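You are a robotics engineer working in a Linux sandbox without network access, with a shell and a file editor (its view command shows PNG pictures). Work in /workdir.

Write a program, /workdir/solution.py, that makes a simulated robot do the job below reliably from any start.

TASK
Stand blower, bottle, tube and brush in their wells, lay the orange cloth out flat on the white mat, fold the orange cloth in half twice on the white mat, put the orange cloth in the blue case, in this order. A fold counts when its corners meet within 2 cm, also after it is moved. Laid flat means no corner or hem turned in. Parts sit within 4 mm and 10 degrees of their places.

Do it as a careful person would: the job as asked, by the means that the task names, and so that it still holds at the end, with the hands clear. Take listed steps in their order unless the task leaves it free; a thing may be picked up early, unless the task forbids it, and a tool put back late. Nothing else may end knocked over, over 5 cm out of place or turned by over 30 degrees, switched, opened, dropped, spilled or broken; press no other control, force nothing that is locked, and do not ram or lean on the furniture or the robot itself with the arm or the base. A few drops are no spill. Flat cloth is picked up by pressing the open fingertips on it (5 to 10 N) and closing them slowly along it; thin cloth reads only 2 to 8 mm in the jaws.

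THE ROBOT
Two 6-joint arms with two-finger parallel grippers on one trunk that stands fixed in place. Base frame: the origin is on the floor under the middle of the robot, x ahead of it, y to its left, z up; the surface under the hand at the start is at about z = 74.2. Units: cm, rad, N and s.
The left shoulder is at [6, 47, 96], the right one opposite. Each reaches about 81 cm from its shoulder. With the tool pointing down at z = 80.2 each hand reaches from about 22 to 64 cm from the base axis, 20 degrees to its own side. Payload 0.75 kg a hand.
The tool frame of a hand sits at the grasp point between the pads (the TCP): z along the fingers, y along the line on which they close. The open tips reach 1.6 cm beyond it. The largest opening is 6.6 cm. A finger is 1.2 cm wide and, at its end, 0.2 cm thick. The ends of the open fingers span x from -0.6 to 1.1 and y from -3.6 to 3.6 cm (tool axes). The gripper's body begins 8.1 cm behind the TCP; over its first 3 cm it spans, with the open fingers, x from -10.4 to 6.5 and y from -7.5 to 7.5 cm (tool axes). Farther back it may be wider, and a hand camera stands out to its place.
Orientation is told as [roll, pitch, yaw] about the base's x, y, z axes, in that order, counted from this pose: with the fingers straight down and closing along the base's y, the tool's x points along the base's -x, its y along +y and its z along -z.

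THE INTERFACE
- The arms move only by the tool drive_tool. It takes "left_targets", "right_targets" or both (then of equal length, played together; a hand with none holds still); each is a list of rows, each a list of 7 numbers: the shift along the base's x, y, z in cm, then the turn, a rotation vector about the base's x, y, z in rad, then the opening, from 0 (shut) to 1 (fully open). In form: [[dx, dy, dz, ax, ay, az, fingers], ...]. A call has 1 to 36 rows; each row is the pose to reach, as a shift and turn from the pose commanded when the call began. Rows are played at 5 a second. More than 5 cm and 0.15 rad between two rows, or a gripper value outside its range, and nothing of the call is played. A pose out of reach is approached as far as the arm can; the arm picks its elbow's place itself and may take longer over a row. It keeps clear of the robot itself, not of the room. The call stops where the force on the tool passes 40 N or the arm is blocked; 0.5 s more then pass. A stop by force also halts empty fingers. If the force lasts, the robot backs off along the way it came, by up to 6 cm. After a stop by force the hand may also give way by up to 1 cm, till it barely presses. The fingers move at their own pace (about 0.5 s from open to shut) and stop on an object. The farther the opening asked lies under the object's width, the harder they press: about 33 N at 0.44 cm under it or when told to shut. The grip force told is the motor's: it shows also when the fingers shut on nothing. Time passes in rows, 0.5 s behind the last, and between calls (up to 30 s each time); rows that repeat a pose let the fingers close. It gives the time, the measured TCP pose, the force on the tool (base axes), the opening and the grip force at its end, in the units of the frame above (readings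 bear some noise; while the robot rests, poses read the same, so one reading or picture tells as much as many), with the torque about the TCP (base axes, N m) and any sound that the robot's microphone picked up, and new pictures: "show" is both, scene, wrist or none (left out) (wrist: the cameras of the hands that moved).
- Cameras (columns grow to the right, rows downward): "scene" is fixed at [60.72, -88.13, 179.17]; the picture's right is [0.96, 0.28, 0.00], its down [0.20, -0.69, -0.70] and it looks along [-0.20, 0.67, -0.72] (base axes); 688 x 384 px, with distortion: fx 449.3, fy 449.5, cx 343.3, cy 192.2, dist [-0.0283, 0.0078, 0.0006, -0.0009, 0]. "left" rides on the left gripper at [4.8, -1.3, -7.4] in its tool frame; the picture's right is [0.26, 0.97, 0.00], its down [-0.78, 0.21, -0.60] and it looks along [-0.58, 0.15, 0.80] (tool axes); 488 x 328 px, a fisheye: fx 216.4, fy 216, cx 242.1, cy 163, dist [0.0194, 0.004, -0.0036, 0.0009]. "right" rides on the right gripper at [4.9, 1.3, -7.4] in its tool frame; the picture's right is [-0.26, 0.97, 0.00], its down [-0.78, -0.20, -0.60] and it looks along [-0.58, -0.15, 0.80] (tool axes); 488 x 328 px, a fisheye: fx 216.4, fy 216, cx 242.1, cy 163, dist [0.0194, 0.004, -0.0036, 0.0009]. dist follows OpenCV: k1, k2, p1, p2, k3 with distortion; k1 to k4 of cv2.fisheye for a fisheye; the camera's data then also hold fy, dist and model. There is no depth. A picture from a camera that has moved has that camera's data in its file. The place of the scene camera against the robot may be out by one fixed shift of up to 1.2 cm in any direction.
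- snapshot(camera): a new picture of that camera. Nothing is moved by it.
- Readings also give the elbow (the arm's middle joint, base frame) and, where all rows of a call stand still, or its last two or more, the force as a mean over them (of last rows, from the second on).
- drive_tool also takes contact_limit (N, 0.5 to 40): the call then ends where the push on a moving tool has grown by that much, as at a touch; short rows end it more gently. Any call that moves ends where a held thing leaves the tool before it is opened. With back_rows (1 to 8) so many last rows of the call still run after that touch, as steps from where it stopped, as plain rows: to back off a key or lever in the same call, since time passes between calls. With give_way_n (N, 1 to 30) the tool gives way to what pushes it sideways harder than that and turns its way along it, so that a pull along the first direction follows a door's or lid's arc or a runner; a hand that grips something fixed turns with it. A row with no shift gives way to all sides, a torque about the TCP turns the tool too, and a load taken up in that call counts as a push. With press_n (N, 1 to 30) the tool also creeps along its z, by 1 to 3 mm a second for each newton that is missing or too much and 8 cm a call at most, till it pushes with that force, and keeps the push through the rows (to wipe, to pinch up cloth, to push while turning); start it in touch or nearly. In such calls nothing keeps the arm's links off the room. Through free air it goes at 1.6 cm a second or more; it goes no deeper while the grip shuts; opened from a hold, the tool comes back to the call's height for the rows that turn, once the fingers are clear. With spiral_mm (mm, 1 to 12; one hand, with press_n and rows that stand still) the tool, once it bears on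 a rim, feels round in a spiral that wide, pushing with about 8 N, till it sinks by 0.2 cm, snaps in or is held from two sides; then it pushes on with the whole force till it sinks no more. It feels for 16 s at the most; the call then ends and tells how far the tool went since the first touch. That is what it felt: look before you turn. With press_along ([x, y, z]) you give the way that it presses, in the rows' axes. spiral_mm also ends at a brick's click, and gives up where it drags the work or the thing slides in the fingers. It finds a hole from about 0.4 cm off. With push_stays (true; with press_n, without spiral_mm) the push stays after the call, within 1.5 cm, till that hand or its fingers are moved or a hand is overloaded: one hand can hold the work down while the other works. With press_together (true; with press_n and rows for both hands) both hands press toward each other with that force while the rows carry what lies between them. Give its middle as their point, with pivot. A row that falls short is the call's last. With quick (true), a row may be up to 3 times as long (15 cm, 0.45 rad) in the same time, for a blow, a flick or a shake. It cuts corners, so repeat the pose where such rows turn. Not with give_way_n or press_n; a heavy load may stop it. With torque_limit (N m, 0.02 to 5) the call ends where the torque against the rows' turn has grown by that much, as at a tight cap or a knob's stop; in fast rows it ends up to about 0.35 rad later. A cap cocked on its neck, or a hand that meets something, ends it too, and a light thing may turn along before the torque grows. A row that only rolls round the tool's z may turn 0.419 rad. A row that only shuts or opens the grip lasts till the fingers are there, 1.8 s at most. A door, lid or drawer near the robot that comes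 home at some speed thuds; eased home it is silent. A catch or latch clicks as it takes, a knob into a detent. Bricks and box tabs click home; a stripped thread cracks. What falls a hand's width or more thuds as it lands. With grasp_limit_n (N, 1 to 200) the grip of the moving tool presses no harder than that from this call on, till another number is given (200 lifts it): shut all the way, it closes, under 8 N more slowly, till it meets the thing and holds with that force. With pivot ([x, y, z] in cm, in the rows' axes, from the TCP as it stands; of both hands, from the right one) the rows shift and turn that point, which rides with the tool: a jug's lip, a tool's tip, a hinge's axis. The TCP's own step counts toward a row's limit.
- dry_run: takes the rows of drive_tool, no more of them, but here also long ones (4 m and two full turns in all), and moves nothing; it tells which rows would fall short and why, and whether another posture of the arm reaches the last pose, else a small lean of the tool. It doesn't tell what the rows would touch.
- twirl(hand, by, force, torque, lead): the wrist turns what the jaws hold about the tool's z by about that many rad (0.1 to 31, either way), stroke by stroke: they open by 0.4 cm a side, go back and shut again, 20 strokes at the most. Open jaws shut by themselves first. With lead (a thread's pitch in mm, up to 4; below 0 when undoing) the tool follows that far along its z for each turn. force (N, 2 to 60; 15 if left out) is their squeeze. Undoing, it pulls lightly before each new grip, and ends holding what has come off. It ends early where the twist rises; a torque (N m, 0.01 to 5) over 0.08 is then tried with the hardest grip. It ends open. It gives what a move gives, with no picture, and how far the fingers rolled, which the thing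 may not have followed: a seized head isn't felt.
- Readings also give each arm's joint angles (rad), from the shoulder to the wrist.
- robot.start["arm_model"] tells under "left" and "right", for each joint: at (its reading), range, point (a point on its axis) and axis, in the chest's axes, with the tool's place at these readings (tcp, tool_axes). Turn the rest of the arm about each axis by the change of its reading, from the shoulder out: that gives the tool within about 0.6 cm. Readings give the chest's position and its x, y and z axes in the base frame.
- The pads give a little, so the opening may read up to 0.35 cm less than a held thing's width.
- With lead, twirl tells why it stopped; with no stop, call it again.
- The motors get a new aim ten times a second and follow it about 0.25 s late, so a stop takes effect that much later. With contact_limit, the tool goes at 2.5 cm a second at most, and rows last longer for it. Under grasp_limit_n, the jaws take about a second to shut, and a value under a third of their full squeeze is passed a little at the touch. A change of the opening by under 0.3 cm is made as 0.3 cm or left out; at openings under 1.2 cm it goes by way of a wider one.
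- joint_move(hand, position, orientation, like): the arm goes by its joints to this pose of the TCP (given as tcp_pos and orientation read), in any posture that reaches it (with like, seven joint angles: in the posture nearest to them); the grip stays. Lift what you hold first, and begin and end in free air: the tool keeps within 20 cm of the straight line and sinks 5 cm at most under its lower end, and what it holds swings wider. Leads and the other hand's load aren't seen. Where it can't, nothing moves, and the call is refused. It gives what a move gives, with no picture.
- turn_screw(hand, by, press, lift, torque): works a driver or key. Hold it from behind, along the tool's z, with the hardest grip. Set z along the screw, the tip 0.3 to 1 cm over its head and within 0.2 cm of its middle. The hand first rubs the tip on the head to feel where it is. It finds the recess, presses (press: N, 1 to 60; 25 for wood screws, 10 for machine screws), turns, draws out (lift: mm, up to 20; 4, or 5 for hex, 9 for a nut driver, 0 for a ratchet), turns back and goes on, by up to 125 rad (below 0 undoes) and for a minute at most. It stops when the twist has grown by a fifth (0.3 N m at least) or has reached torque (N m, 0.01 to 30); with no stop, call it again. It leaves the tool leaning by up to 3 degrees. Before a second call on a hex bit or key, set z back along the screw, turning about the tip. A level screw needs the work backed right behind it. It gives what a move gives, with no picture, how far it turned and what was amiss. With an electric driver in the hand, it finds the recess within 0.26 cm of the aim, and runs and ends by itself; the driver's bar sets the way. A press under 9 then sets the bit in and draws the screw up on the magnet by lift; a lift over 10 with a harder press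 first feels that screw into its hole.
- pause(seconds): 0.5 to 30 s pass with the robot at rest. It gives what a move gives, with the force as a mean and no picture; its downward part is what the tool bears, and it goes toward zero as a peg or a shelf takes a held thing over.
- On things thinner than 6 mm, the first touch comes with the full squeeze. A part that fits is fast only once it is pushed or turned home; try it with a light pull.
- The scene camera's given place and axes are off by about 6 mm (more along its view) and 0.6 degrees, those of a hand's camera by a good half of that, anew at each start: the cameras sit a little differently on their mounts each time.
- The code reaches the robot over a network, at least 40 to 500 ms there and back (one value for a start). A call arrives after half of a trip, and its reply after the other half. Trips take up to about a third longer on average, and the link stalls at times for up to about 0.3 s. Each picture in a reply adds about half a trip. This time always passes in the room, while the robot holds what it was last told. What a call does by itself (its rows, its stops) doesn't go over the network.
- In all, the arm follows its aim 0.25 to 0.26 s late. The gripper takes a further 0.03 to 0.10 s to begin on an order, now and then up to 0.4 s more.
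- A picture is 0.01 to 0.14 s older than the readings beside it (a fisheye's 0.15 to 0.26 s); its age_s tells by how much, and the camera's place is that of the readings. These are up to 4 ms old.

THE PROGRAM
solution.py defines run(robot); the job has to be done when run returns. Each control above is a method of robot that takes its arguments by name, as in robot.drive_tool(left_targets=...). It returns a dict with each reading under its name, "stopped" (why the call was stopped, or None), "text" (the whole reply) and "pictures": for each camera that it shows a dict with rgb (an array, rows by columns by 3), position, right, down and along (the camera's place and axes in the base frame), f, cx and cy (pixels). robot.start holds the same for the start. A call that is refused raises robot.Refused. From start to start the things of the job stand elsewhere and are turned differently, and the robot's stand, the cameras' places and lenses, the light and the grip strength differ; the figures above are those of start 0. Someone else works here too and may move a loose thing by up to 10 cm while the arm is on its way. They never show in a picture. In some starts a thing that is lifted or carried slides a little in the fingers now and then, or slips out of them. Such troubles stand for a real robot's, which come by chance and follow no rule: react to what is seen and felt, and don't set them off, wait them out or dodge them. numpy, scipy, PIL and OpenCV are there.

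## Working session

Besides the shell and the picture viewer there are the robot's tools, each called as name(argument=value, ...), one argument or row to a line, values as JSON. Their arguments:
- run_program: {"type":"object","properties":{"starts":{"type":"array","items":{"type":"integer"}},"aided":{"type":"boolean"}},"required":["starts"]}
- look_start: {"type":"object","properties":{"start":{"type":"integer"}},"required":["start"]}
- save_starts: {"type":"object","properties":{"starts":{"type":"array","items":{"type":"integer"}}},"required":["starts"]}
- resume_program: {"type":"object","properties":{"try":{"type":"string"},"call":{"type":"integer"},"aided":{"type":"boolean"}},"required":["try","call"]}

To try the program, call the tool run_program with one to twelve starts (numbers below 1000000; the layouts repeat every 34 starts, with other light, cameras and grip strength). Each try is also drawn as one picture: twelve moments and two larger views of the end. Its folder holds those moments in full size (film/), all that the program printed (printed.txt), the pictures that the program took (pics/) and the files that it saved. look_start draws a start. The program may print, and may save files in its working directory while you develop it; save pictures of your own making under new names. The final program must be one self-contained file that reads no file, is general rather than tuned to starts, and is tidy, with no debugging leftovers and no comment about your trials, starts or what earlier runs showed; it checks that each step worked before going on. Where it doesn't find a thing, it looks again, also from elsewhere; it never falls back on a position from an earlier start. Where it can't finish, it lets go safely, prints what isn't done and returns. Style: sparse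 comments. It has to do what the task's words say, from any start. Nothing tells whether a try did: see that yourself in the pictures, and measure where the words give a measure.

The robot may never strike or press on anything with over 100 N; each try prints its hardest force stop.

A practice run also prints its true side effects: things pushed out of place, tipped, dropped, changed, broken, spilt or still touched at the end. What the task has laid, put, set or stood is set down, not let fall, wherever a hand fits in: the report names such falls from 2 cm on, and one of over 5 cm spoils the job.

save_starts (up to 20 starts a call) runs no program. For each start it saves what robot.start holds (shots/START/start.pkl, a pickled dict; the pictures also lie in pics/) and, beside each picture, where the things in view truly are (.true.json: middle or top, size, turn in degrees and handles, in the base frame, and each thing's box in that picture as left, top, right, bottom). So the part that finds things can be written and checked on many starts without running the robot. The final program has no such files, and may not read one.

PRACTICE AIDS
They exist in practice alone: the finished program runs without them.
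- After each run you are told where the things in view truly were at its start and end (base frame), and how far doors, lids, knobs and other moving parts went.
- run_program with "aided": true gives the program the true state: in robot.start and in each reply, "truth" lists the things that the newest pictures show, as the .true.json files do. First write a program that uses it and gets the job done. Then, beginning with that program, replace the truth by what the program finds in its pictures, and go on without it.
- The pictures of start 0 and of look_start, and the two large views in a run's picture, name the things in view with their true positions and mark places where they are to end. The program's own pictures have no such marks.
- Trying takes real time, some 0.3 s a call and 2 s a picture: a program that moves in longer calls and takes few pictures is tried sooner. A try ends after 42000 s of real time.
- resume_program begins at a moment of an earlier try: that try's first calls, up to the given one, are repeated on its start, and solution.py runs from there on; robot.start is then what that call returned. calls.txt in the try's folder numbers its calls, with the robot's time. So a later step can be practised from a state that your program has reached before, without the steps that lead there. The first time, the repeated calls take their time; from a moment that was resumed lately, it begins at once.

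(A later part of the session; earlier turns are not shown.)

```bash
cd /workdir && cat > z2.py <<'EOF'
import sys,glob,re,numpy as np,collections
np.set_printoptions(suppress=True,precision=2)
P=lambda s:np.array([[float(x) for x in m.split()] for m in re.findall(r'\d:\(([^)]*)\)',s)])
T=collections.defaultdict(list)
for d in sorted(sum([glob.glob(f'runs/{a}*') for a in sys.argv[1:]],[])):
    L=open(d+'/log.txt').read().split('\n'); out=[]; step=''; prev=None
    for i,l in enumerate(L):
        if l.startswith('STEP'): step=l.split()[1][:2]
        if l.startswith('lay'): step='L%+d'%float(l.split()[-2])+'o'*(L[i-1].endswith('over'))
        if l.startswith('  stroke'): step='m'+l.split()[1]
        if l.startswith('SEEN') and 'area' in l and '(' in l and 'true mid' in L[i+2]:
            op=float(re.search(r'\(([\d.]+),',l)[1]); p=P(L[i+2])
            o=np.argsort(np.arctan2(p[:,1],p[:,0]))
            if op>.84:
                out.append(step+':'+','.join('%d'%round(z*10) for z in p[o,2]))
                if prev is not None: T[step].append(np.c_[prev[o,2],p[o,2]])
            prev=p
    print(d[-3:],' '.join(out))
for k in sorted(T):
    a=np.array(T[k]); print(k,len(a),'before',a[...,0].mean(0),'after',a[...,1].mean(0),'>=.9',(a[...,1]>=.9).mean(0))
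EOF
python3 z2.py 267 246
```

```text
121 L-1:1,1,21,1 L-1:1,1,21,1 L-1:1,8,21,1 m1:1,8,21,2 m3:1,9,21,4 m0:1,6,21,2 m2:1,6,18,1 L-1:12,1,1,11 m3:14,1,1,9 m1:14,1,1,10 m0:17,1,1,10 m2:17,1,1,11 sq:17,1,1,11 L-1:3,12,1,1 m1:3,13,1,1 m3:3,14,1,1
122 L+1:3,1,5,12 m3:2,1,5,14 m1:2,1,2,14 m2:2,1,2,17 m3:3,1,2,13 m1:3,1,4,14 L-1:1,1,5,3 L-1:1,2,1,1
123 L+1:3,8,19,1 L-1:1,17,16,1 m1:1,17,16,1 m3:1,17,16,1 m0:1,18,17,1 m1:1,7,13,1 m2:1,8,12,1 L-1:2,1,14,8 L-1:4,4,1,8 L+1:1,1,7,1 L-1:1,11,9,1 m2:1,11,9,1 m3:1,11,9,1 m1:1,11,9,1 m0:1,11,10,1
124 L-1:4,8,1,1 m1:4,9,1,1 m3:5,9,1,1
125 L-1:11,1,1,1 m1:9,1,1,1 m3:6,1,1,2 L-1:2,8,1,1 sq:5,10,1,1 m3:4,9,1,1 m1:4,14,1,1 m2:4,14,1,1 m3:3,11,1,1 m2:3,13,1,1 sq:3,12,1,1 L-1:3,23,1,1 sq:3,23,1,1 m1:3,13,1,1 m3:1,13,1,3
126 L+1:1,11,1,4 L-1:4,1,5,1 L+1:6,2,2,14 L+1:6,2,5,8 L+1:5,2,1,8 L-1:1,4,19,4 m3:1,4,19,6 m1:1,1,8,7
127 L+1:6,1,1,1 L-1:6,1,1,1 m1:6,1,1,1 m3:6,1,1,1 m0:7,1,1,1 m2:7,1,1,1 L-1:1,11,8,1 L-1:6,1,11,3 sq:5,1,11,3 m3:4,1,11,2 m1:4,1,12,2 m2:4,1,11,2 m0:4,1,11,3 m3:5,1,11,2 m1:4,1,11,2
128 
129 L+1:3,4,9,4 m3:4,4,9,4 m1:4,3,9,4 m0:4,4,9,4 L+1:1,9,1,3 L+1:1,9,1,4 m3:1,9,1,2 m1:1,10,1,2 L+1:10,2,2,1 m3:10,2,2,1 m1:10,2,1,1 m0:11,2,1,1
130 L-1:1,16,1,1 m1:1,12,1,1 m3:3,12,1,1 m0:4,9,1,1 L-1:4,1,5,15 m3:3,1,5,2 sq:3,1,6,1 m1:3,1,3,2 m0:5,1,3,2
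131 L-1:2,1,2,2 m1:2,1,1,1 m3:2,1,1,2
154 
128 L-1:3,12,11,1 m1:3,13,9,1 m3:3,13,9,1 L+1:7,11,10,7 m3:13,10,10,5 sq:14,10,12,5 m1:14,12,11,5 m2:14,12,11,6 m0:13,8,11,6 m3:11,9,11,6
132 L+1:2,1,10,9 sq:2,5,10,12 m1:2,3,12,12 m3:2,4,12,5
133 L+1:1,1,5,1 L+1:1,1,1,1 sq:1,5,1,1 m1:1,5,1,1 m3:1,5,1,1 L-1:1,21,2,1 L-1:1,7,20,1 m3:1,7,20,6 m1:1,7,20,7 m2:1,7,17,4 sq:1,8,19,4 m3:3,7,20,1
134 L-1:1,13,6,1 L+1:2,13,2,9 sq:4,13,2,10 m1:3,12,2,10 m3:1,12,2,7 m0:1,11,2,7 m2:1,12,1,12 L-1:1,1,12,1 sq:1,1,13,1 m3:1,1,13,1 m1:1,1,17,1 m0:3,1,17,1 m1:3,1,14,1
135 L+1:12,2,3,-1 sq:12,1,3,4 L+1:12,5,3,1 m3:14,2,3,1 m1:14,2,4,1
136 L+1:8,1,7,1 m3:7,1,7,1 m1:8,1,10,1 m2:7,1,11,1 m0:6,1,11,1
137 L-1:1,4,25,3 L-1:1,5,26,1 L-1:1,13,26,3 m3:1,13,26,2 m1:1,11,19,2 m2:1,11,18,2 m0:1,9,20,2
138 L+1:7,1,1,1 m1:7,1,1,1 sq:6,1,1,1 m3:5,1,1,1 L-1:1,8,1,1 m1:1,7,1,1 m3:1,7,1,1 sq:1,6,1,1 m0:1,8,1,1 sq:1,6,1,1 m2:1,7,1,1
139 L+1:9,1,3,1 m3:1,1,3,1 m1:1,1,2,1 m0:1,1,2,1 m1:1,1,4,1 m2:1,1,5,1 L-1:2,14,6,1 m1:2,9,10,1 m3:2,8,10,1 L-1:1,7,1,1 m3:2,7,1,1 m1:1,6,1,1 m2:2,6,1,1 m3:3,6,1,1 m2:3,6,1,1 L+1:2,5,1,1 m1:2,5,1,1 m3:2,5,1,1 m2:2,4,1,1 sq:2,5,1,13
145 L-1:3,1,9,1 m1:9,2,10,1 m3:4,2,10,1 m0:3,1,10,1 sq:3,1,8,1 m1:3,3,7,1 m2:3,2,7,1 m0:3,1,7,1 L-1:10,10,6,1 L-1:1,10,9,4 sq:1,10,10,4 m3:1,10,10,4 m1:1,10,10,4 m2:1,10,10,3 m0:1,10,10,3 L-1:8,10,5,1 sq:11,10,4,1 m1:10,10,6,1 m3:7,10,6,1 m0:8,10,5,1 m1:8,10,5,1 m0:8,10,4,1 L-1:1,11,11,7 L+1:1,9,7,9 sq:1,9,13,10 m1:1,11,12,10 m3:1,10,12,7 m2:1,10,12,8 m0:1,7,12,8 m1:1,7,12,8 m2:1,8,11,8
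147 L-1:4,14,17,1 L-1:4,16,24,1 m1:3,12,16,1 m3:4,13,16,1 m1:3,12,16,1 L+1:1,5,14,9 m1:1,5,11,9 m3:2,5,12,10 m2:2,5,9,9 m0:1,4,10,10 m1:1,6,10,10 L-1:24,1,10,4 m1:24,1,12,4 sq:23,1,12,4 m3:12,1,12,3
154 L-1:3,1,1,1 m1:4,1,1,1 m3:5,1,1,1 sq:5,1,1,1 m0:4,1,1,1 m2:3,1,1,1 m1:4,1,1,1 m3:3,1,1,1 L+1:1,3,1,1 m1:1,3,1,1 m3:1,3,1,1 m2:1,3,1,1 m0:1,3,1,1 m1:1,3,1,1 m3:1,3,1,1 m0:1,3,1,1 m2:1,3,1,1 L-1:1,1,1,5 m1:1,1,1,5 m3:1,1,1,4 m2:1,1,1,4 L+1:4,5,3,1 m1:4,5,2,1 m3:4,5,2,1 m0:4,3,3,1 m2:4,3,2,1 m1:4,3,1,1 sq:4,3,1,1
L+1 27 before [0.4  0.39 0.5  0.5 ] after [0.43 0.43 0.46 0.41] >=.9 [0.15 0.22 0.19 0.22]
L-1 44 before [0.43 0.48 0.75 0.39] after [0.33 0.72 0.9  0.25] >=.9 [0.09 0.39 0.45 0.05]
m0 28 before [0.39 0.58 0.71 0.26] after [0.41 0.52 0.72 0.26] >=.9 [0.11 0.29 0.46 0.07]
m1 59 before [0.39 0.61 0.71 0.3 ] after [0.39 0.56 0.67 0.31] >=.9 [0.14 0.32 0.42 0.14]
m2 29 before [0.32 0.57 0.66 0.34] after [0.31 0.58 0.61 0.36] >=.9 [0.07 0.28 0.41 0.14]
m3 54 before [0.41 0.6  0.66 0.34] after [0.38 0.59 0.66 0.29] >=.9 [0.11 0.35 0.41 0.07]
sq 24 before [0.51 0.57 0.52 0.3 ] after [0.54 0.6  0.56 0.39] >=.9 [0.21 0.33 0.33 0.21]
```

```bash
cd /workdir && cat > rise.py <<'EOF'
def iron(c,places,inside,width,slope,press):
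    grips={}
    for arm,(p,out) in places.items():
        gs=[Grip(p-inside*out,bearing(s*out),0.01,out,slope=s*slope) for s in (1,-1)]
        grips[arm]=min([g for g in gs if c.can_take(arm,g)],key=lambda g:abs(c.twist(arm,g.point,g.closing)))
    c.wary=False; c.hover(grips); c.touch_down(grips,press,0.4); tell(c,'T on')
    for a in grips: near(c,'on',a)
    c.bear_down({a:[(s*width/2*g.drift,s*width/FULL_OPEN) for s in (.2,.4,.6,.8,1,1,1)] for a,g in grips.items()},press,grasp_limit_n=200); tell(c,'T open')
    for a in grips: near(c,'open',a)
    if V.get('wait'): c.call('pause',seconds=V['wait'])
    c.lift_off(grips); tell(c,'T off')
    for a in grips: near(c,'off',a)
def run(robot):
    V.update(popq()); log('SEEN 0 VARIANT',V); e=Exp(robot,'/workdir/runs/%s/packed'%V['state'])
    def body(c):
        c.cloth_at=c.mat.centre
        for ix,*a in V['do']:
            o=c.see_cloth(); q=o.corners(); tell(c,'T start')
            iron(c,{(c.right if i<2 else c.left):(q[i],unit(q[i]-o.centre)) for i in ix},*a)
    record(e.c,robot,body)
EOF
./build.sh rise.py; echo '[{"state":"246_start123","do":[[[1,2],2.5,2.2,0.07,4],[[1,2],2.3,2.0,0.02,6]]}]' > queue.json
```

```text
(no output)
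```

resume_program(
  try="246_start123",
  call=433,
  aided=true,
)

```text
start 123: the program ran to its end; ended at 793 s after 37 calls; force stops 0; side effects: none; picture: runs/268_start123/film.png
truly, at the start (base frame, cm): black air blower middle [61.5, 33.7, 79.4], turned 133.0 degrees; white spray bottle middle [49.8, 50.3, 79.1], turned 11.0 degrees; yellow swab tube middle [67.4, 51.4, 78.2], turned -104.0 degrees; red keyboard brush middle [46.3, 30.7, 78.6], turned -72.0 degrees; orange cloth middle [31.7, 43.4, 76.2], its own corners [[27.8, 40.1, 74.1], [35.9, 35.2, 74.1], [26.0, 38.7, 76.8], [36.1, 55.6, 74.1]], 20% lying open; white mat top [43.5, 6.0, 74.2], turned -90.0 degrees; blue case top [37.0, -27.5, 74.4], turned -90.0 degrees; blue case middle [40.2, -27.5, 75.5], turned -90.0 degrees
truly, at the end (base frame, cm): black air blower middle [51.7, -19.4, 79.8], turned 48.0 degrees; white spray bottle middle [51.5, -25.8, 79.5], turned -66.0 degrees; yellow swab tube middle [51.5, -31.2, 78.6], turned -160.0 degrees; red keyboard brush middle [51.5, -36.2, 79.0], turned -92.0 degrees; orange cloth middle [46.6, 5.2, 74.4], its own corners [[32.0, -9.5, 74.3], [32.0, 19.8, 74.3], [60.8, 20.0, 75.5], [60.9, -8.9, 75.4]], 98% lying open; white mat top [43.5, 6.0, 74.2], turned -90.0 degrees; blue case top [37.0, -27.5, 74.4], turned -90.0 degrees; blue case middle [40.2, -27.5, 75.5], turned -90.0 degrees
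```

```bash
cd /workdir && ./show.sh 268
```

```text
== runs/268_start123
SEEN 0 VARIANT {'state': '246_start123', 'do': [[[1, 2], 2.5, 2.2, 0.07, 4], [[1, 2], 2.3, 2.0, 0.02, 6]]}
  T start  0:(-11.5 -15.5 0.1) 1:(-11.5 13.8 0.1) 2:(16.7 14.0 1.7) 3:(17.5 -13.7 1.8) max 40.8 [6.6, 6.6] R (1.5 -19.1 29.8) L (1.3 18.6 30.0)
  down [ 0.1   0.18 -3.98 74.83  5.  ] [-0.13 -0.    4.12 74.43  6.3 ]
  T on     0:(-11.5 -15.5 0.1) 1:(-11.5 13.8 0.1) 2:(17.0 14.3 1.1) 3:(17.7 -13.5 1.8) max 41.2 [0.0, 0.0] R (16.2 -12.0 0.6) L (15.6 12.6 0.2)
  T open   0:(-11.5 -15.5 0.1) 1:(-11.5 13.8 0.1) 2:(17.1 14.1 0.3) 3:(17.9 -14.4 0.5) max 41.2 [2.26, 2.18] R (16.9 -12.3 0.6) L (16.2 12.9 0.3)
  T off    0:(-11.5 -15.5 0.1) 1:(-11.5 13.8 0.1) 2:(16.9 14.2 1.3) 3:(17.7 -14.2 1.5) max 41.1 [2.23, 2.17] R (16.7 -13.0 5.4) L (16.2 13.2 5.7)
  T start  0:(-11.5 -15.5 0.1) 1:(-11.5 13.8 0.1) 2:(16.9 14.2 1.3) 3:(17.7 -14.2 1.5) max 41.1 [6.6, 6.6] R (4.6 -19.9 29.4) L (4.7 18.7 29.5)
  down [ 0.21  0.53 -1.43 74.77  6.9 ] [ 0.19 -0.15  1.36 74.37  7.3 ]
  down [ 0.29 -0.11 -0.99 74.74  7.2 ] [ 0.17 -0.05  1.   74.35  7.5 ]
  T on     0:(-11.5 -15.5 0.1) 1:(-11.5 13.8 0.1) 2:(17.7 14.1 0.8) 3:(17.7 -14.4 1.4) max 41.6 [0.0, 0.0] R (16.5 -12.6 0.5) L (15.9 12.5 0.2)
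  T open   0:(-11.5 -15.5 0.1) 1:(-11.5 13.8 0.1) 2:(17.7 13.9 0.1) 3:(17.6 -14.9 0.1) max 41.4 [2.04, 1.97] R (17.1 -12.9 0.6) L (16.6 12.8 0.3)
  T off    0:(-11.5 -15.5 0.1) 1:(-11.5 13.8 0.1) 2:(17.3 14.0 1.3) 3:(17.4 -14.9 1.2) max 41.2 [2.02, 1.96] R (16.7 -13.7 4.7) L (16.2 13.4 5.0)
```

View /workdir/v/a.png

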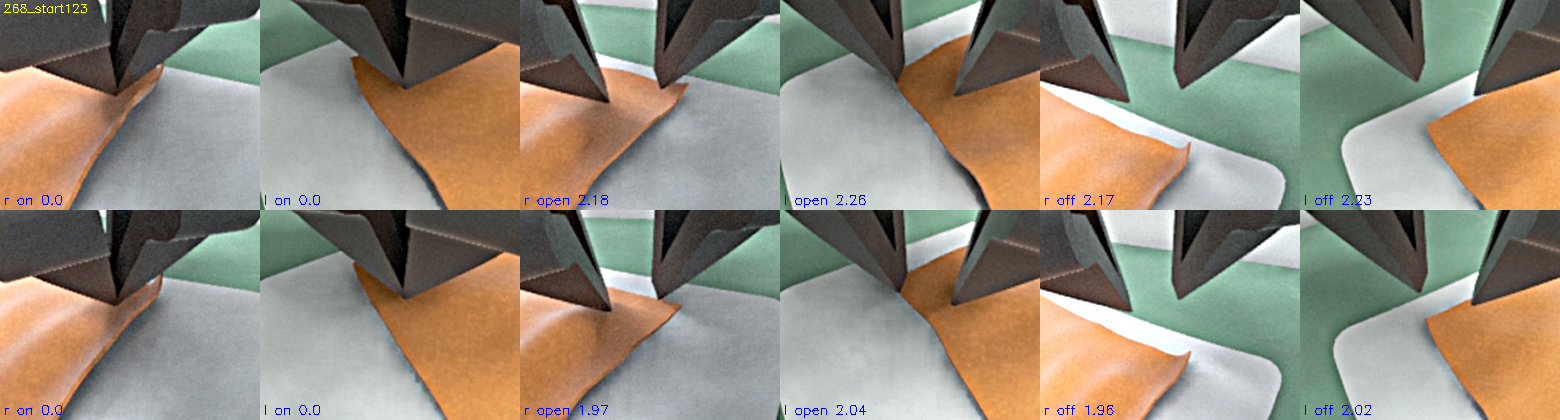

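```bash
cd /workdir && cat > z3.py <<'EOF'
import sys,glob,re,numpy as np,collections
np.set_printoptions(suppress=True,precision=2)
P=lambda s:np.array([[float(x) for x in m.split()] for m in re.findall(r'\d:\(([^)]*)\)',s)])
T=collections.defaultdict(list)
for d in sorted(sum([glob.glob(f'runs/{a}*') for a in sys.argv[1:]],[])):
    L=open(d+'/log.txt').read().split('\n'); way=0; prev=None; pop=0
    for i,l in enumerate(L):
        if l.startswith('STEP'): way=0; over='over' in l
        if l.startswith('lay'): way=float(l.split()[-2])
        if l.startswith('LOST'): way=0
        if l.startswith('SEEN') and 'area' in l and '(' in l and 'true mid' in L[i+2]:
            op=float(re.search(r'\(([\d.]+),',l)[1]); p=P(L[i+2])
            if op>.8 and pop>.7 and way:
                for k in range(4): T[('held' if p[k,0]*way>0 else 'free',way,over,bool(prev[k,2]>=.85))].append('%d>%d'%(round(prev[k,2]*10),round(p[k,2]*10)))
            prev=p; pop=op
for k in sorted(T): print(k,' '.join(T[k]))
EOF
python3 z3.py 267 246; for s in 133 137 147; do grep -E "^  (hung|laid)" runs/267_start$s/log.txt | sed -E 's/ top .*//' ; done
```

```text
('free', -1.0, False, False) 1>1 1>21 1>1 1>8 5>1 1>1 1>2 1>1 8>17 1>1 8>14 1>1 2>4 8>9 1>11 1>1 6>8 1>1 4>5 1>4 8>19 1>1 1>1 1>1 2>2 1>1 1>5 1>1 1>7 1>6 1>1 1>4 4>5 5>13 5>8 1>1 1>1 2>9 1>1 3>5 8>11 1>14 1>17 1>1 2>1 4>1 4>1
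('free', -1.0, False, True) 21>21 21>21 19>16 11>11 21>20 11>13 12>12 11>25 25>26 26>26 10>7 10>10 10>9 10>10 10>11 14>16 17>24
('free', -1.0, True, False) 1>4 1>4
('free', 1.0, False, False) 1>1 1>12 1>3 1>1 1>1 1>4 3>1 1>14 4>6 6>6 8>8 6>5 1>1 3>4 3>10 8>1 1>1 1>1 1>9 1>2 4>1 1>1 7>9 1>1 1>1 1>1 1>1 4>4
('free', 1.0, False, True) 18>19 14>8 12>12 16>9
('free', 1.0, True, False) 1>4
('free', 1.0, True, True) 12>3
('held', -1.0, False, False) 1>1 1>1 1>1 1>1 1>1 1>1 5>1 3>1 3>1 1>1 1>2 8>4 1>1 1>1 2>2 1>1 1>1 2>1 5>4 6>6 1>1 8>3 1>6 6>3 1>15 2>1 1>1 6>1 1>1 2>3 1>1 3>1 1>1 1>3 1>1 1>1 1>1 8>1 2>1 1>3 1>1 1>1 6>4 1>1 1>1 4>7 2>1 5>4 1>1 4>4 1>1 2>3 8>5 1>1
('held', -1.0, False, True) 15>11 20>12 12>8 14>8 11>4 17>8 9>4 23>1 12>1 10>8
('held', -1.0, True, False) 1>8 3>1
('held', 1.0, False, False) 1>1 6>14 7>5 1>1 7>8 1>1 2>1 1>2 5>2 2>2 2>5 2>2 5>1 1>1 2>2 1>2 5>1 1>1 6>2 1>5 3>3 3>5 1>1 3>3 1>3 1>5
('held', 1.0, False, True) 9>11 9>9 13>13 11>9 11>7 12>14
('held', 1.0, True, False) 3>1 1>20
  hung     0:(-22.6 26.7 4.7) 1:(5.3 24.6 4.5) 2:(6.9 24.6 4.2) 3:(-22.1 24.1 3.5) max 29.6 [0.22, 0.24] R (-20.3 24.3 16.7) L (3.8 24.8 17.3)
  laid     0:(-22.9 8.6 0.0) 1:(6.1 9.7 0.1) 2:(7.0 8.1 0.1) 3:(-22.9 8.3 -0.1) max 29.9 [0.22, 0.24] R (-20.5 -3.6 1.6) L (3.8 -3.4 1.3)
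  hung     0:(-22.8 25.9 4.3) 1:(4.2 22.2 4.9) 2:(6.4 24.5 4.2) 3:(-22.4 26.5 5.4) max 29.2 [0.24, 0.24] R (-20.2 24.5 17.3) L (3.7 24.2 17.3)
  laid     0:(-22.1 9.8 -0.1) 1:(5.5 6.4 0.1) 2:(7.5 8.4 0.5) 3:(-21.7 9.9 0.9) max 29.6 [0.24, 0.22] R (-20.7 -3.1 1.3) L (3.7 -3.3 1.2)
  hung     0:(-13.5 25.7 4.6) 1:(14.6 22.9 4.5) 2:(16.0 25.6 3.9) 3:(-12.8 26.9 5.7) max 29.5 [0.24, 0.24] R (-10.7 24.6 17.6) L (13.3 24.4 17.3)
  laid     0:(-13.2 9.0 0.1) 1:(15.1 6.5 0.1) 2:(16.9 8.2 0.2) 3:(-12.3 9.8 0.1) max 30.1 [0.24, 0.24] R (-10.8 -3.3 1.3) L (13.3 -3.4 1.5)
  hung     0:(-12.8 21.9 5.4) 1:(-13.1 19.7 4.5) 2:(15.9 20.7 4.6) 3:(14.9 24.2 8.4) max 29.0 [0.23, 0.23] R (-11.1 19.7 17.6) L (13.2 20.0 17.5)
  laid     0:(-12.5 3.8 0.3) 1:(-13.5 3.3 0.1) 2:(15.9 5.0 0.1) 3:(16.2 2.1 1.3) max 29.7 [0.23, 0.23] R (-10.7 -8.2 1.3) L (13.6 -8.1 1.3)
  hung     0:(-13.6 20.6 4.6) 1:(14.5 19.1 5.2) 2:(16.0 21.4 4.3) 3:(-12.3 22.2 5.6) max 29.6 [0.25, 0.25] R (-10.9 19.7 17.5) L (13.4 19.9 17.6)
  laid     0:(-13.6 3.4 0.5) 1:(14.4 1.8 0.1) 2:(16.7 4.1 0.2) 3:(-12.0 4.6 1.6) max 30.3 [0.25, 0.25] R (-10.9 -8.1 1.4) L (13.3 -8.0 1.3)
```

```bash
cd /workdir && cat > t40.py <<'EOF'
from lib import *
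import sys
from PIL import Image
K=int(sys.argv[1]); ims=[]
for f in sorted(glob.glob('runs/267*/rise*.pkl'))+sorted(glob.glob('runs/266*/rise*.pkl'))[2:4]:
    n=load(f); o=Outline(n['views'],n['centre']); c=o.quad()[K]; t=n['own'][norm(n['own']-c).argmin()]
    g=Grid(c-1.5*unit(c-o.centre),4.5,9/130); row=[]
    for v in (n['views'][1 if K<2 else 0],n['low'][1 if K<2 else 0]):
        im=np.nan_to_num(g.draw(v,v.colours(),MAT_Z+.1)).clip(0,255).astype(np.uint8)[::-1,::-1][:130,:130].copy()
        for p in o.points: cv2.circle(im,tuple(int(x) for x in (130-g.cell(p))[::-1]),0,(0,0,255),-1)
        row.append(im)
    im=np.hstack(row); cv2.putText(im,f'{f[14:17]} {t[2]-MAT_Z:.1f}',(80,125),0,.5,(0,0,255),1); ims.append((t[2],im))
ims=[i for _,i in sorted(ims,key=lambda x:x[0])]
Image.fromarray(np.vstack([np.hstack(ims[i:i+6]) for i in range(0,24,6)])).save(f'v/k{K}.png')
EOF
python3 t40.py 1 & python3 t40.py 2; wait; python3 -c "
from PIL import Image; import numpy as np
Image.fromarray(np.vstack([np.array(Image.open(f'v/k{k}.png')) for k in (1,2)])).save('v/a.png')"
```

```text
(no output)
```

View /workdir/v/a.png

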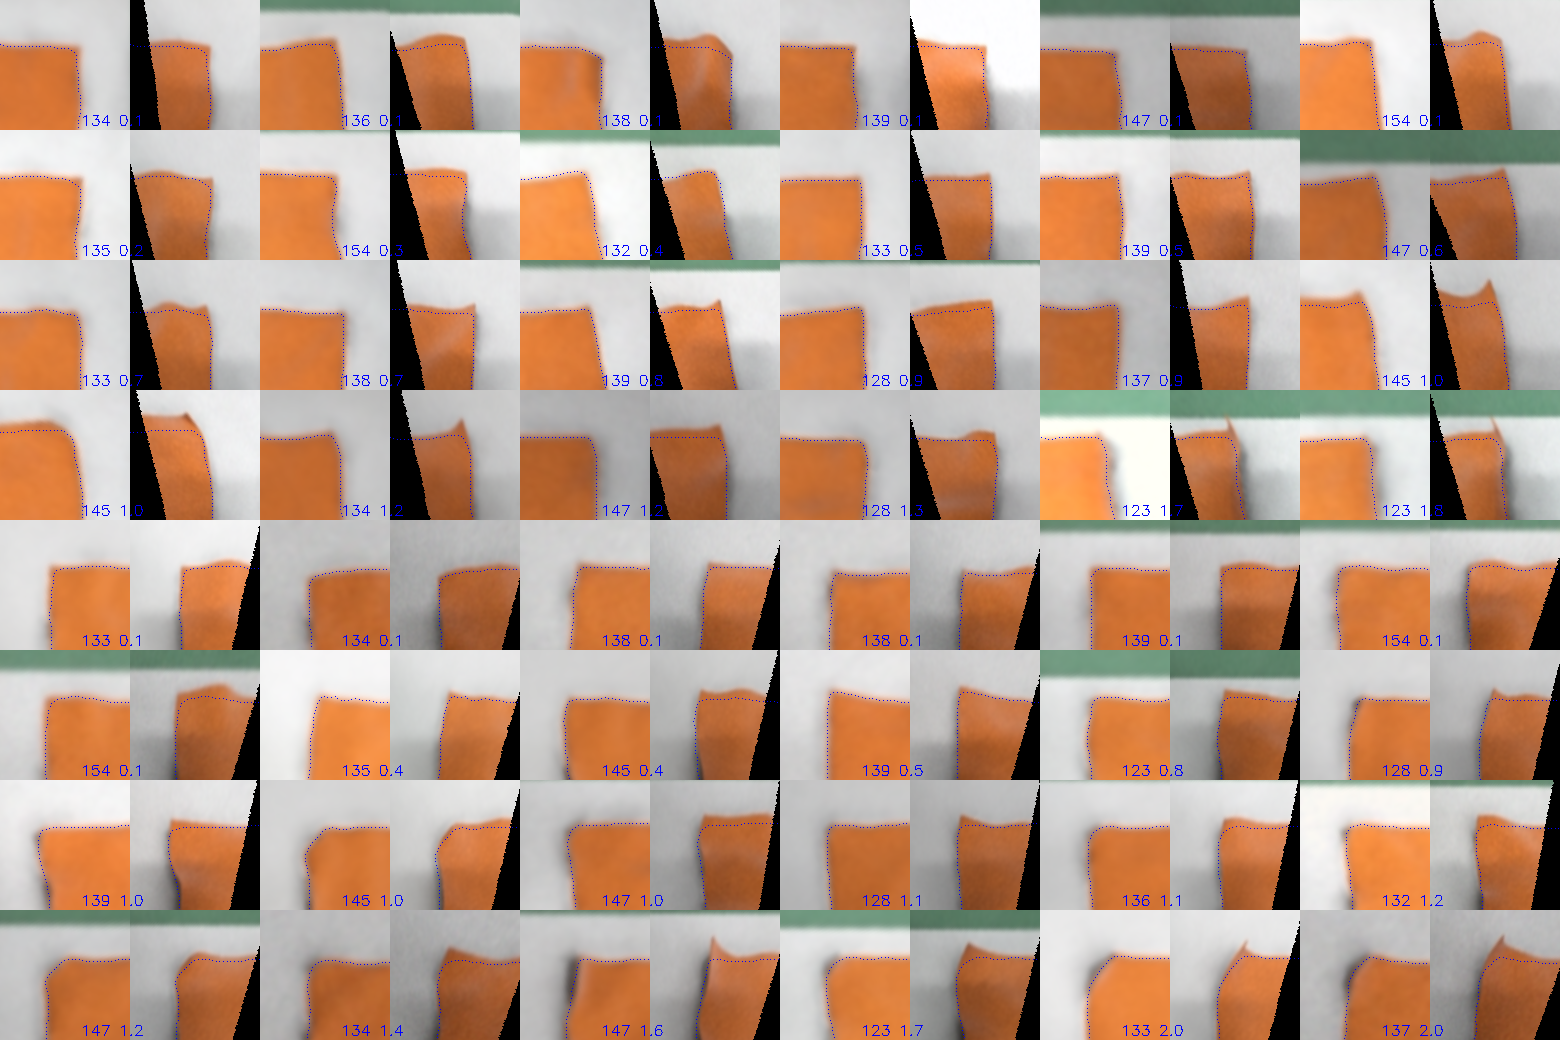

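```bash
cd /workdir && cat > t41.py <<'EOF'
from lib import *
import sys
from multiprocessing import Pool
def one(f):
    n=load(f); o=Outline(n['views'],n['centre']); rows=[]; C=o.corners()
    for K,c in enumerate(C):
        t=n['own'][norm(n['own']-c).argmin()]; v=n['low'][1 if K<2 else 0]
        g=Grid(c,3.5,.07); m=is_orange(g.draw(v,v.colours(),MAT_Z+.1)); lab=ndimage.label(m)[0]; m=lab==np.argmax(np.bincount(lab[m]))
        s=np.sign((c-o.centre)[:2]); xy=(g.xy[m]-c[:2])*s
        vx=min(o.vertices,key=lambda x:norm(x.point-c))
        rows.append((int(f[14:17]),K,t[2]-MAT_Z,-o.depth(c)[0],vx.blunt,vx.angle,xy[xy[:,1]>-.6,0].max(),(xy@(1,1)).max(),(xy@(1,.5)).max()))
    return rows
if __name__=='__main__':
    X=np.array(sum(Pool(2).map(one,sorted(glob.glob('runs/267*/rise*.pkl'))+sorted(glob.glob('runs/266*/rise*.pkl'))[2:]),[]))
    np.set_printoptions(suppress=True,precision=2,linewidth=200,threshold=10000)
    for K in range(4):
        Y=X[X[:,1]==K]; Y=Y[np.argsort(Y[:,2])]
        print(K,np.corrcoef(Y[:,2:].T)[0])
        for j in (2,3,4,6,8): print(' '.join('%3d'%round(x*10 if j==2 else x*100) for x in Y[:,j]))
EOF
python3 t41.py
```

```text
multiprocessing.pool.RemoteTraceback: 
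"""
Traceback (most recent call last):
  File "/workdir/t41.py", line 11, in one
    rows.append((int(f[14:17]),K,t[2]-MAT_Z,-o.depth(c)[0],vx.blunt,vx.angle,xy[xy[:,1]>-.6,0].max(),(xy@(1,1)).max(),(xy@(1,.5)).max()))
                                                                             ~~~~~~~~~~~~~~~~~~~~~^^
ValueError: zero-size array to reduction operation maximum which has no identity
"""

The above exception was the direct cause of the following exception:

Traceback (most recent call last):
  File "/workdir/t41.py", line 14, in <module>
    X=np.array(sum(Pool(2).map(one,sorted(glob.glob('runs/267*/rise*.pkl'))+sorted(glob.glob('runs/266*/rise*.pkl'))[2:]),[]))
                   ~~~~~~~~~~~^^^^^^^^^^^^^^^^^^^^^^^^^^^^^^^^^^^^^^^^^^^^^^^^^^^^^^^^^^^^^^^^^^^^^^^^^^^^^^^^^^^^^^^^^^^
ValueError: zero-size array to reduction operation maximum which has no identity
```

```bash
cd /workdir && sed -i 's/xy\[xy\[:,1\]>-.6,0\].max()/xy[xy[:,1]>-.6,0].max(initial=-1)/' t41.py && python3 t41.py
```

```text
0 [1.   0.49 0.18 0.29 0.26 0.08 0.11]
  1   1   1   1   1   1   1   1   1   1   2   2   2   3   3   3   3   3   4   5   6   8  11  12  14
 48  46  51  33  40  56  23  30  11  26  33  46  20  22  35  53  43  57  25  17  40  42  41  68  75
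 39  19  66  19  11  22  44  30  33  61  40  40  38  22  16  44  46  29  39  47  25  27  44  34  55
  0 -100  -7 -100 -100 -42 -14 -100  -7 -21 -70 -100 -100 -21  28 -100 -100 -100 -100  42 -100  28 -49 -100  63
-25 -388 -14 -396 -297 -46 -39 -403  -3 -39 -84 -311 -266 -39  11 -164 -497 -406 -469  35 -270  21 -73 -424  52
1 [ 1.    0.1   0.33 -0.23  0.49  0.41  0.55]
  1   1   1   1   1   1   2   3   4   5   5   6   7   7   8   9   9  10  10  12  12  13  17  17  18
 48  36  70  48  47  43  49  30  60  36  24  39  22  47  41  11  20  82  56  50  48  44  49  64  45
 28  24  48  43  38  14  44  30  49  15  28  20  18  36  19  20  32  33  42  43  39  48  42  55  38
 35  28  21  42  35  14   0  49 -14  42  35  56  56  28  56  56  77 -28  42  98  91  56  77  42  63
 14  18  18  18  14 -10  -4  25 -28  25  25  28  49  11  35  49  67  32 108  74  63  32  53  18  46
2 [ 1.    0.59  0.45  0.25  0.06 -0.07  0.46]
  1   1   1   1   1   1   1   2   4   4   5   8   9  10  10  10  11  11  12  12  14  16  17  20  20
 43  48  48  16  28  46  33  20  23  44  12  46  55  32  33  93  32  47  80  24  46  45  61 119  78
 25  32  28  25  41  51  44  29  35  25  35  33  27  57  51  62  31  56  75  54  69  14  73  36  59
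  7   7  21  28  35  42  21  35  63  35  49  56  -7  63  91 -35  84  70  -7  84  84 119  63 -84  28
 -3 -21   0  18  21  28  -3  25  45  11  46  32  25  49  63 -28  60  42 -17  67  56 101  63  -7  66
3 [1.   0.44 0.17 0.42 0.51 0.24 0.55]
  1   1   1   1   1   1   1   1   1   1   1   1   1   1   1   1   1   2   3   3   5   6  10  12  13
 18  25  31  14  31  51  43  34  14  60  19  19  35  60  13  47  18  26  31  19  11  39  31  47  87
 35  42  19  47  41  24  34  25  29  30  22  46  37  44  18  20  32  16  14  43  12  34  32  36  46
 -7   0   0  14   0 -21  21 -21   0 -42 -14  -7   7   0  -7 -63   0 -100 -28   7  21  21  21  63  21
-14 -11 -11   7 -21 -35  -3 -39 -21 -56 -18  -4   0 -14 -14 -77  -4 -56 -39   0  14   0  11  42   7
```

```bash
cd /workdir && cat > p1.py <<'EOF'
from ed import *
sub('g_fold','''        leans = np.outer(''','''        if "bend" in V: bend(self, grips, first, span, way, across)  #D
        leans = np.outer(''')
cut('fromflat.py','def bend',None,'''def bend(c,grips,first,span,way,across):
    L,R=c.arms; f,s,z=V['bend']; m=first-2*way
    c.move({L:[L.hand(m+span/2*across+z*UP,grips[L].closing,-s*across-f*way)],R:[R.hand(m-span/2*across+2*UP,grips[R].closing,.6*across)]},step=1.2,rest=3); tell(c,'bent'); near(c,'bent',L)
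''')
EOF
python3 p1.py; ./build.sh fromflat.py; echo '[{"state":"246_start123","folds":1,"bend":[0.45,0.3,0.4]}]' > queue.json
```

```text
(no output)
```

resume_program(
  try="255_start123",
  call=463,
  aided=true,
)

```text
start 123: the program ran to its end; ended at 872 s after 35 calls; force stops 0; side effects: none; picture: runs/269_start123/film.png
truly, at the start (base frame, cm): black air blower middle [61.5, 33.7, 79.4], turned 133.0 degrees; white spray bottle middle [49.8, 50.3, 79.1], turned 11.0 degrees; yellow swab tube middle [67.4, 51.4, 78.2], turned -104.0 degrees; red keyboard brush middle [46.3, 30.7, 78.6], turned -72.0 degrees; orange cloth middle [31.7, 43.4, 76.2], its own corners [[27.8, 40.1, 74.1], [35.9, 35.2, 74.1], [26.0, 38.7, 76.8], [36.1, 55.6, 74.1]], 20% lying open; white mat top [43.5, 6.0, 74.2], turned -90.0 degrees; blue case top [37.0, -27.5, 74.4], turned -90.0 degrees; blue case middle [40.2, -27.5, 75.5], turned -90.0 degrees
truly, at the end (base frame, cm): black air blower middle [51.7, -19.4, 79.8], turned 48.0 degrees; white spray bottle middle [51.5, -25.8, 79.5], turned -66.0 degrees; yellow swab tube middle [51.5, -31.2, 78.6], turned -160.0 degrees; red keyboard brush middle [51.5, -36.2, 79.0], turned -92.0 degrees; orange cloth middle [45.0, 6.1, 74.7], its own corners [[51.8, 13.5, 74.6], [51.6, 13.4, 74.3], [51.9, 13.0, 74.3], [50.8, 12.6, 75.8]], 26% lying open; white mat top [43.5, 6.0, 74.2], turned -90.0 degrees; blue case top [37.0, -27.5, 74.4], turned -90.0 degrees; blue case middle [40.2, -27.5, 75.5], turned -90.0 degrees
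```

```bash
cd /workdir && ./show.sh 269; for d in runs/267*; do grep -A1 "shape 2" $d/log.txt | grep -v '^--' | sed -E 's/ +true mid.*pairs//; s/\[\] top.*//' | paste - - | sed "s/^/${d: -3}/" | tr -s ' '; done
```

```text
== runs/269_start123
SEEN 0 VARIANT {'state': '246_start123', 'folds': 1, 'bend': [0.45, 0.3, 0.4]}
   shape 1 [29.93 14.71 29.48 13.69] [0.09 0.93 0.33 0.4 ] 0.51 CALL [3]
   true mid [48.29  8.34] 0:(-14.6 0.5 0.3) 1:(14.5 0.0 0.1) 2:(14.7 -0.4 0.1) 3:(-14.6 -0.2 0.1) pairs [29.1   0.45 29.3   0.63 29.31 29.1 ] [] top 75.6
STEP second_fold
  down [ 0.02  0.29 -3.72 74.78 11.9 ]
  pinched  0:(-10.0 2.1 0.5) 1:(19.4 2.2 0.1) 2:(19.7 1.8 0.1) 3:(-9.8 1.9 0.1) max 29.7 [6.6, 0.17] R (-7.7 -9.1 0.7) L (-8.0 4.4 15.7)
NEAR arms 0.31 second_fold take_end go move
  mid      0:(-9.5 2.4 1.5) 1:(19.4 2.2 0.1) 2:(19.7 1.8 0.1) 3:(-9.2 1.5 1.2) max 29.2 [5.6, 0.17] R (-7.7 -8.8 2.5) L (-6.1 -3.4 2.3)
  shut     0:(-9.1 2.5 3.0) 1:(19.4 2.2 0.1) 2:(19.7 1.8 0.1) 3:(-8.9 1.9 2.1) max 29.0 [0.28, 0.17] R (-7.7 -8.8 2.5) L (-7.9 0.5 0.7)
  along 11.54
  bent     0:(-8.7 2.4 2.7) 1:(16.3 3.9 0.1) 2:(16.6 3.5 0.1) 3:(-9.1 1.8 2.4) max 25.9 [0.28, 0.17] R (-9.9 -8.8 2.0) L (-9.7 0.4 0.7)
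  span 9.26
  back     0:(-17.4 6.8 4.8) 1:(8.1 7.4 0.1) 2:(8.4 7.0 0.1) 3:(-17.7 6.2 4.5) max 26.5 [0.28, 0.17] R (-17.8 -4.8 3.0) L (-17.9 4.5 2.8)
  HELD [ 0.81 -0.13 -2.25  1.19  0.09 -2.83] apart 0.73 0.28
  top_     0:(-5.0 7.0 9.5) 1:(8.1 7.4 0.1) 2:(8.4 7.0 0.1) 3:(-5.2 6.3 9.3) max 16.4 [0.28, 0.17] R (-4.9 -4.9 7.9) L (-5.1 4.5 7.7)
  seen [8.13 7.24] [ 9.8  -6.22]
  down_    0:(4.9 7.5 3.6) 1:(8.1 7.3 0.1) 2:(8.4 7.0 0.1) 3:(4.8 6.7 3.4) max 5.0 [0.31, 0.17] R (6.3 -4.0 2.0) L (4.9 4.9 1.9)
  FOLDED   0:(8.3 7.5 0.4) 1:(8.1 7.4 0.1) 2:(8.4 7.0 0.1) 3:(7.3 6.6 1.6) max 1.9 [3.47, 3.48] R (10.8 -4.0 7.8) L (9.6 5.5 8.2)
   shape 2 [14.84 14.26 15.23 14.79] [0.72 0.41 0.4  0.47] 0.27 CALL [35]
   true mid [51.22 13.11] 0:(0.3 0.4 0.4) 1:(0.1 0.3 0.1) 2:(0.4 -0.1 0.1) 3:(-0.7 -0.5 1.6) pairs [0.37 0.5  1.9  1.8  0.59 1.88] [] top 76.4
128 shape 2 [15.14 14.66 14.95 14.99] [0.56 1.46 0.31 0.61] 0.38 CALL [520]	 [0.59 1.88 1.74 3.28 2.39 2.97] 
128 shape 2 [14.96 14.69 15.09 14.83] [0.43 1.35 0.49 0.62] 0.36 CALL [539]	 [0.68 1.79 1.86 3.22 2.37 2.91] 
128 shape 2 [14.84 16.19 15.67 14.44] [-0. 0.26 1.03 0.02] 0.63 CALL [578]	 [0.51 1.07 1.64 1.79 1.56 1.49] [(0.0, 24.5)] top 76.6
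128 shape 2 [15.12 14.35 14.37 14.7 ] [0.39 0.34 0.24 0.77] 0.16 CALL [827]	 [1.91 0.71 0.73 1.34 1.55 1.18] 
128 shape 2 [15.28 14.49 14.28 14.62] [0.45 0.3 0.33 0.73] 0.23 CALL [846]	 [1.93 0.71 0.64 1.34 1.53 1.17] 
128 shape 2 [14.86 15.65 14.82 14.82] [0.19 0.24 0.08 0.43] 0.18 CALL [885]	 [2.07 0.88 1.35 1.26 1.34 1.78] [(0.0, 23.8)] top 76.6
132 shape 2 [14.92 14.56 15.18 14.73] [0.58 0.97 0.51 0.58] 0.75 CALL [453]	 [0.64 0.81 1.08 0.81 0.57 0.86] 
132 shape 2 [14.95 14.58 15.14 14.64] [0.62 0.98 0.55 0.4 ] 0.58 CALL [472]	 [0.57 0.81 1.05 0.77 0.57 0.87] 
132 shape 2 [14.62 15.21 14.96 15.07] [0.14 0.03 0.24 0.3 ] 0.12 CALL [511]	 [0.46 0.37 0.58 0.64 0.54 0.49] [(0.0, 25.0)] top 76.2
133 shape 2 [14.15 14.05 17.05 14.95] [0.33 1.13 0.96 0.65] 1.11 CALL [529]	 [2.12 0.59 1.39 0.98 1.73 1.68] 
133 shape 2 [15.15 14.21 15.29 14.56] [0.58 1.04 0.57 0.45] 0.22 CALL [813]	 [2.39 2.34 1.3 1.85 1.43 3.05] 
133 shape 2 [15.13 14.37 15.13 14.58] [0.67 0.98 0.58 0.42] 0.16 CALL [832]	 [2.51 2.41 1.27 1.79 1.44 3.13] 
133 shape 2 [14.93 15.47 15.29 14.96] [-0.1 0.04 0.24 0.65] 0.22 CALL [872]	 [1.53 0.37 1.34 1.44 1.4 1.56] [(0.0, 22.7)] top 76.5
134 shape 2 [15.05 14.44 15.17 14.67] [0.46 0.63 0.34 0.72] 0.14 CALL [638]	 [0.32 0.7 0.51 0.33 0.54 0.64] 
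134 shape 2 [15.05 14.54 15.19 14.59] [0.41 0.72 0.38 0.67] 0.14 CALL [657]	 [0.22 0.7 0.51 0.42 0.6 0.64] 
134 shape 2 [14.74 15.31 14.96 15.06] [0.14 0.2 0.7 0.34] 0.11 CALL [696]	 [0.24 0.41 0.61 0.37 0.5 0.47] [(0.0, 22.4)] top 76.2
135 shape 2 [14.79 14.7 15.07 14.5 ] [0.36 0.19 0.36 0.46] 0.06 CALL [483]	 [2.01 0.41 1.4 1.66 2.02 1.16] 
135 shape 2 [14.77 14.54 14.8 14.57] [0.35 0.15 0.32 0.3 ] 0.08 CALL [502]	 [1.93 0.35 1.4 1.58 1.9 1.23] 
135 shape 2 [14.83 15.08 15.09 15.06] [0.28 0.14 0.14 0.54] 0.09 CALL [541]	 [1.68 0.3 0.99 1.17 1.67 0.87] [(0.0, 20.3)] top 76.2
136 shape 2 [14.91 14.51 14.87 14.67] [0.3 0.38 0.33 0.34] 0.11 CALL [479]	 [0.35 0.75 0.58 0.62 0.6 0.86] 
136 shape 2 [14.78 14.61 15.05 14.75] [0.25 0.43 0.33 0.44] 0.15 CALL [498]	 [0.35 0.79 0.47 0.62 0.58 0.86] 
136 shape 2 [14.86 15.34 15.24 14.97] [0.14 0.25 0.63 0.42] 0.12 CALL [539]	 [0.41 0.73 0.54 0.62 0.66 0.88] [(0.0, 22.4)] top 75.8
137 shape 2 [14.85 15.26 14.91 14.48] [0.44 0.9 0.64 0.55] 0.41 CALL [523]	 [2.56 2.23 1.16 1.58 1.2 2.79] 
137 shape 2 [14.65 15.24 14.99 14.33] [0.4 0.83 0.56 0.45] 0.26 CALL [542]	 [2.51 2.3 1.17 1.58 1.32 2.77] 
137 shape 2 [14.95 15.5 15.43 15.11] [ 0.32 -0. 0.91 0.36] 0.23 CALL [581]	 [1.37 0.5 1. 1.04 1.05 1.03] [(0.0, 26.1)] top 76.4
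138 shape 2 [15.02 14.5 15.14 14.53] [0.58 0.66 0.75 0.51] 0.38 CALL [566]	 [1.74 0.97 1.69 0.24 1.51 1.81] 
138 shape 2 [14.84 14.66 15.31 14.5 ] [0.53 0.6 0.86 0.47] 0.34 CALL [586]	 [1.57 0.95 1.66 0.24 1.49 1.62] 
138 shape 2 [14.81 15.6 15.05 14.83] [0.04 0.25 0.04 0.19] 0.16 CALL [625]	 [1.11 0.64 1.21 0.22 1.03 1.3 ] [(0.0, 18.1)] top 76.2
139 shape 2 [15.16 14.27 15.25 14.87] [0.68 0.68 1.08 0.71] 0.44 CALL [900]	 [2.4 1.39 1.64 1.3 1.54 1.57] 
139 shape 2 [14.86 14.2 15.51 14.83] [0.59 0.51 1.17 0.79] 0.34 CALL [919]	 [2.47 1.27 1.73 1.52 1.66 1.58] 
139 shape 2 [15.22 15.58 15.28 14.68] [0.08 0.38 0.11 0.99] 0.35 CALL [958]	 [1.84 1.1 1.37 1.12 1.21 1.16] [(0.0, 16.2)] top 76.7
147 shape 2 [14.72 14.72 14.93 14.59] [0.19 0.75 0.47 0.3 ] 0.15 CALL [723]	 [0.86 1.36 3.42 4.3 1.21 3.83] 
147 shape 2 [14.73 14.74 14.94 14.53] [0.19 0.74 0.53 0.26] 0.14 CALL [742]	 [0.86 1.45 3.4 4.29 1.27 3.84] 
147 shape 2 [15.7 15.56 16.21 15.15] [0. 0.49 0.55 1.21] 0.5 CALL [782]	 [0.84 1.95 3.13 5.05 2.44 4.46] [(0.0, 24.7)] top 76.6
147 shape 2 [15.06 14.7 13.65 14.33] [0.63 1.01 0.32 0.4 ] 0.38 CALL [1218]	 [2.83 2.8 1.77 1.68 1.22 2.83] 
147 shape 2 [15.31 15.94 15.17 14.13] [0.36 0.78 1. 0.48] 0.51 CALL [1263]	 [1.68 0.94 1.44 1.64 1.33 1.3 ] [(0.0, 24.9)] top 77.1
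154 shape 2 [14.53 14.27 15.5 14.71] [0.6 0.24 1.23 0.57] 0.29 CALL [914]	 [1.73 1.86 1.76 1.72 0.17 1.2 ] 
154 shape 2 [14.69 14.25 15.45 14.67] [0.62 0.29 1.19 0.58] 0.28 CALL [933]	 [1.68 1.81 1.75 1.72 0.17 1.2 ] 
154 shape 2 [14.63 14.37 15.43 14.57] [0.12 0.27 0.49 1.27] 0.32 CALL [975]	 [1.32 1.65 1.96 1.77 0.37 1.1 ] 
```

View /workdir/v/a.png

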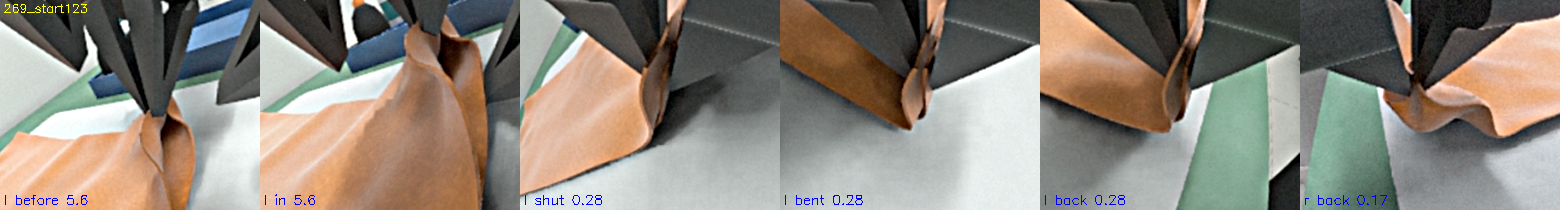

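```bash
cd /workdir && cat > t42.py <<'EOF'
from lib import *
import sys
from PIL import Image
ims=[]; last=None
for f in sorted(glob.glob('runs/267*/close*.pkl'),key=lambda f:(f[:17],int(f[23:-4]))):
    n=load(f); k=(f[:17],int(f[23:-4]))
    if n['inside'] or not n['low'] or (last and last[0]==k[0] and k[1]-last[1]<30): continue
    last=k; own=n['own']; g=Grid(own.mean(0)-(1,1,0),4.5,9/195); row=[]
    for j,v in enumerate((n['low']*2)[:2]):
        im=np.nan_to_num(g.draw(v,v.colours(),MAT_Z+.4)).clip(0,255)[::-1,::-1][:195,:195].astype(np.float32)
        im=cv2.addWeighted(cv2.GaussianBlur(im,(0,0),1),2.5,cv2.GaussianBlur(im,(0,0),6),-1.5,0).clip(0,255).astype(np.uint8)
        for p in own:
            q=v.p+(p-v.p)*(v.p[2]-MAT_Z-.4)/(v.p[2]-p[2])
            if j: cv2.circle(im,tuple(int(x) for x in (195-g.cell(q))[::-1]),2,(0,0,255),-1)
        row.append(im)
    im=np.hstack(row); cv2.putText(im,f'{f[14:17]} {norm(own[:,None]-own).max():.1f}',(3,15),0,.5,(0,0,255),1); ims.append(im)
ims+=[ims[0]*0]*(-len(ims)%4)
Image.fromarray(np.vstack([np.hstack(ims[i:i+4]) for i in range(0,len(ims),4)])).save('v/a.png')
EOF
python3 t42.py
```

```text
(no output)
```

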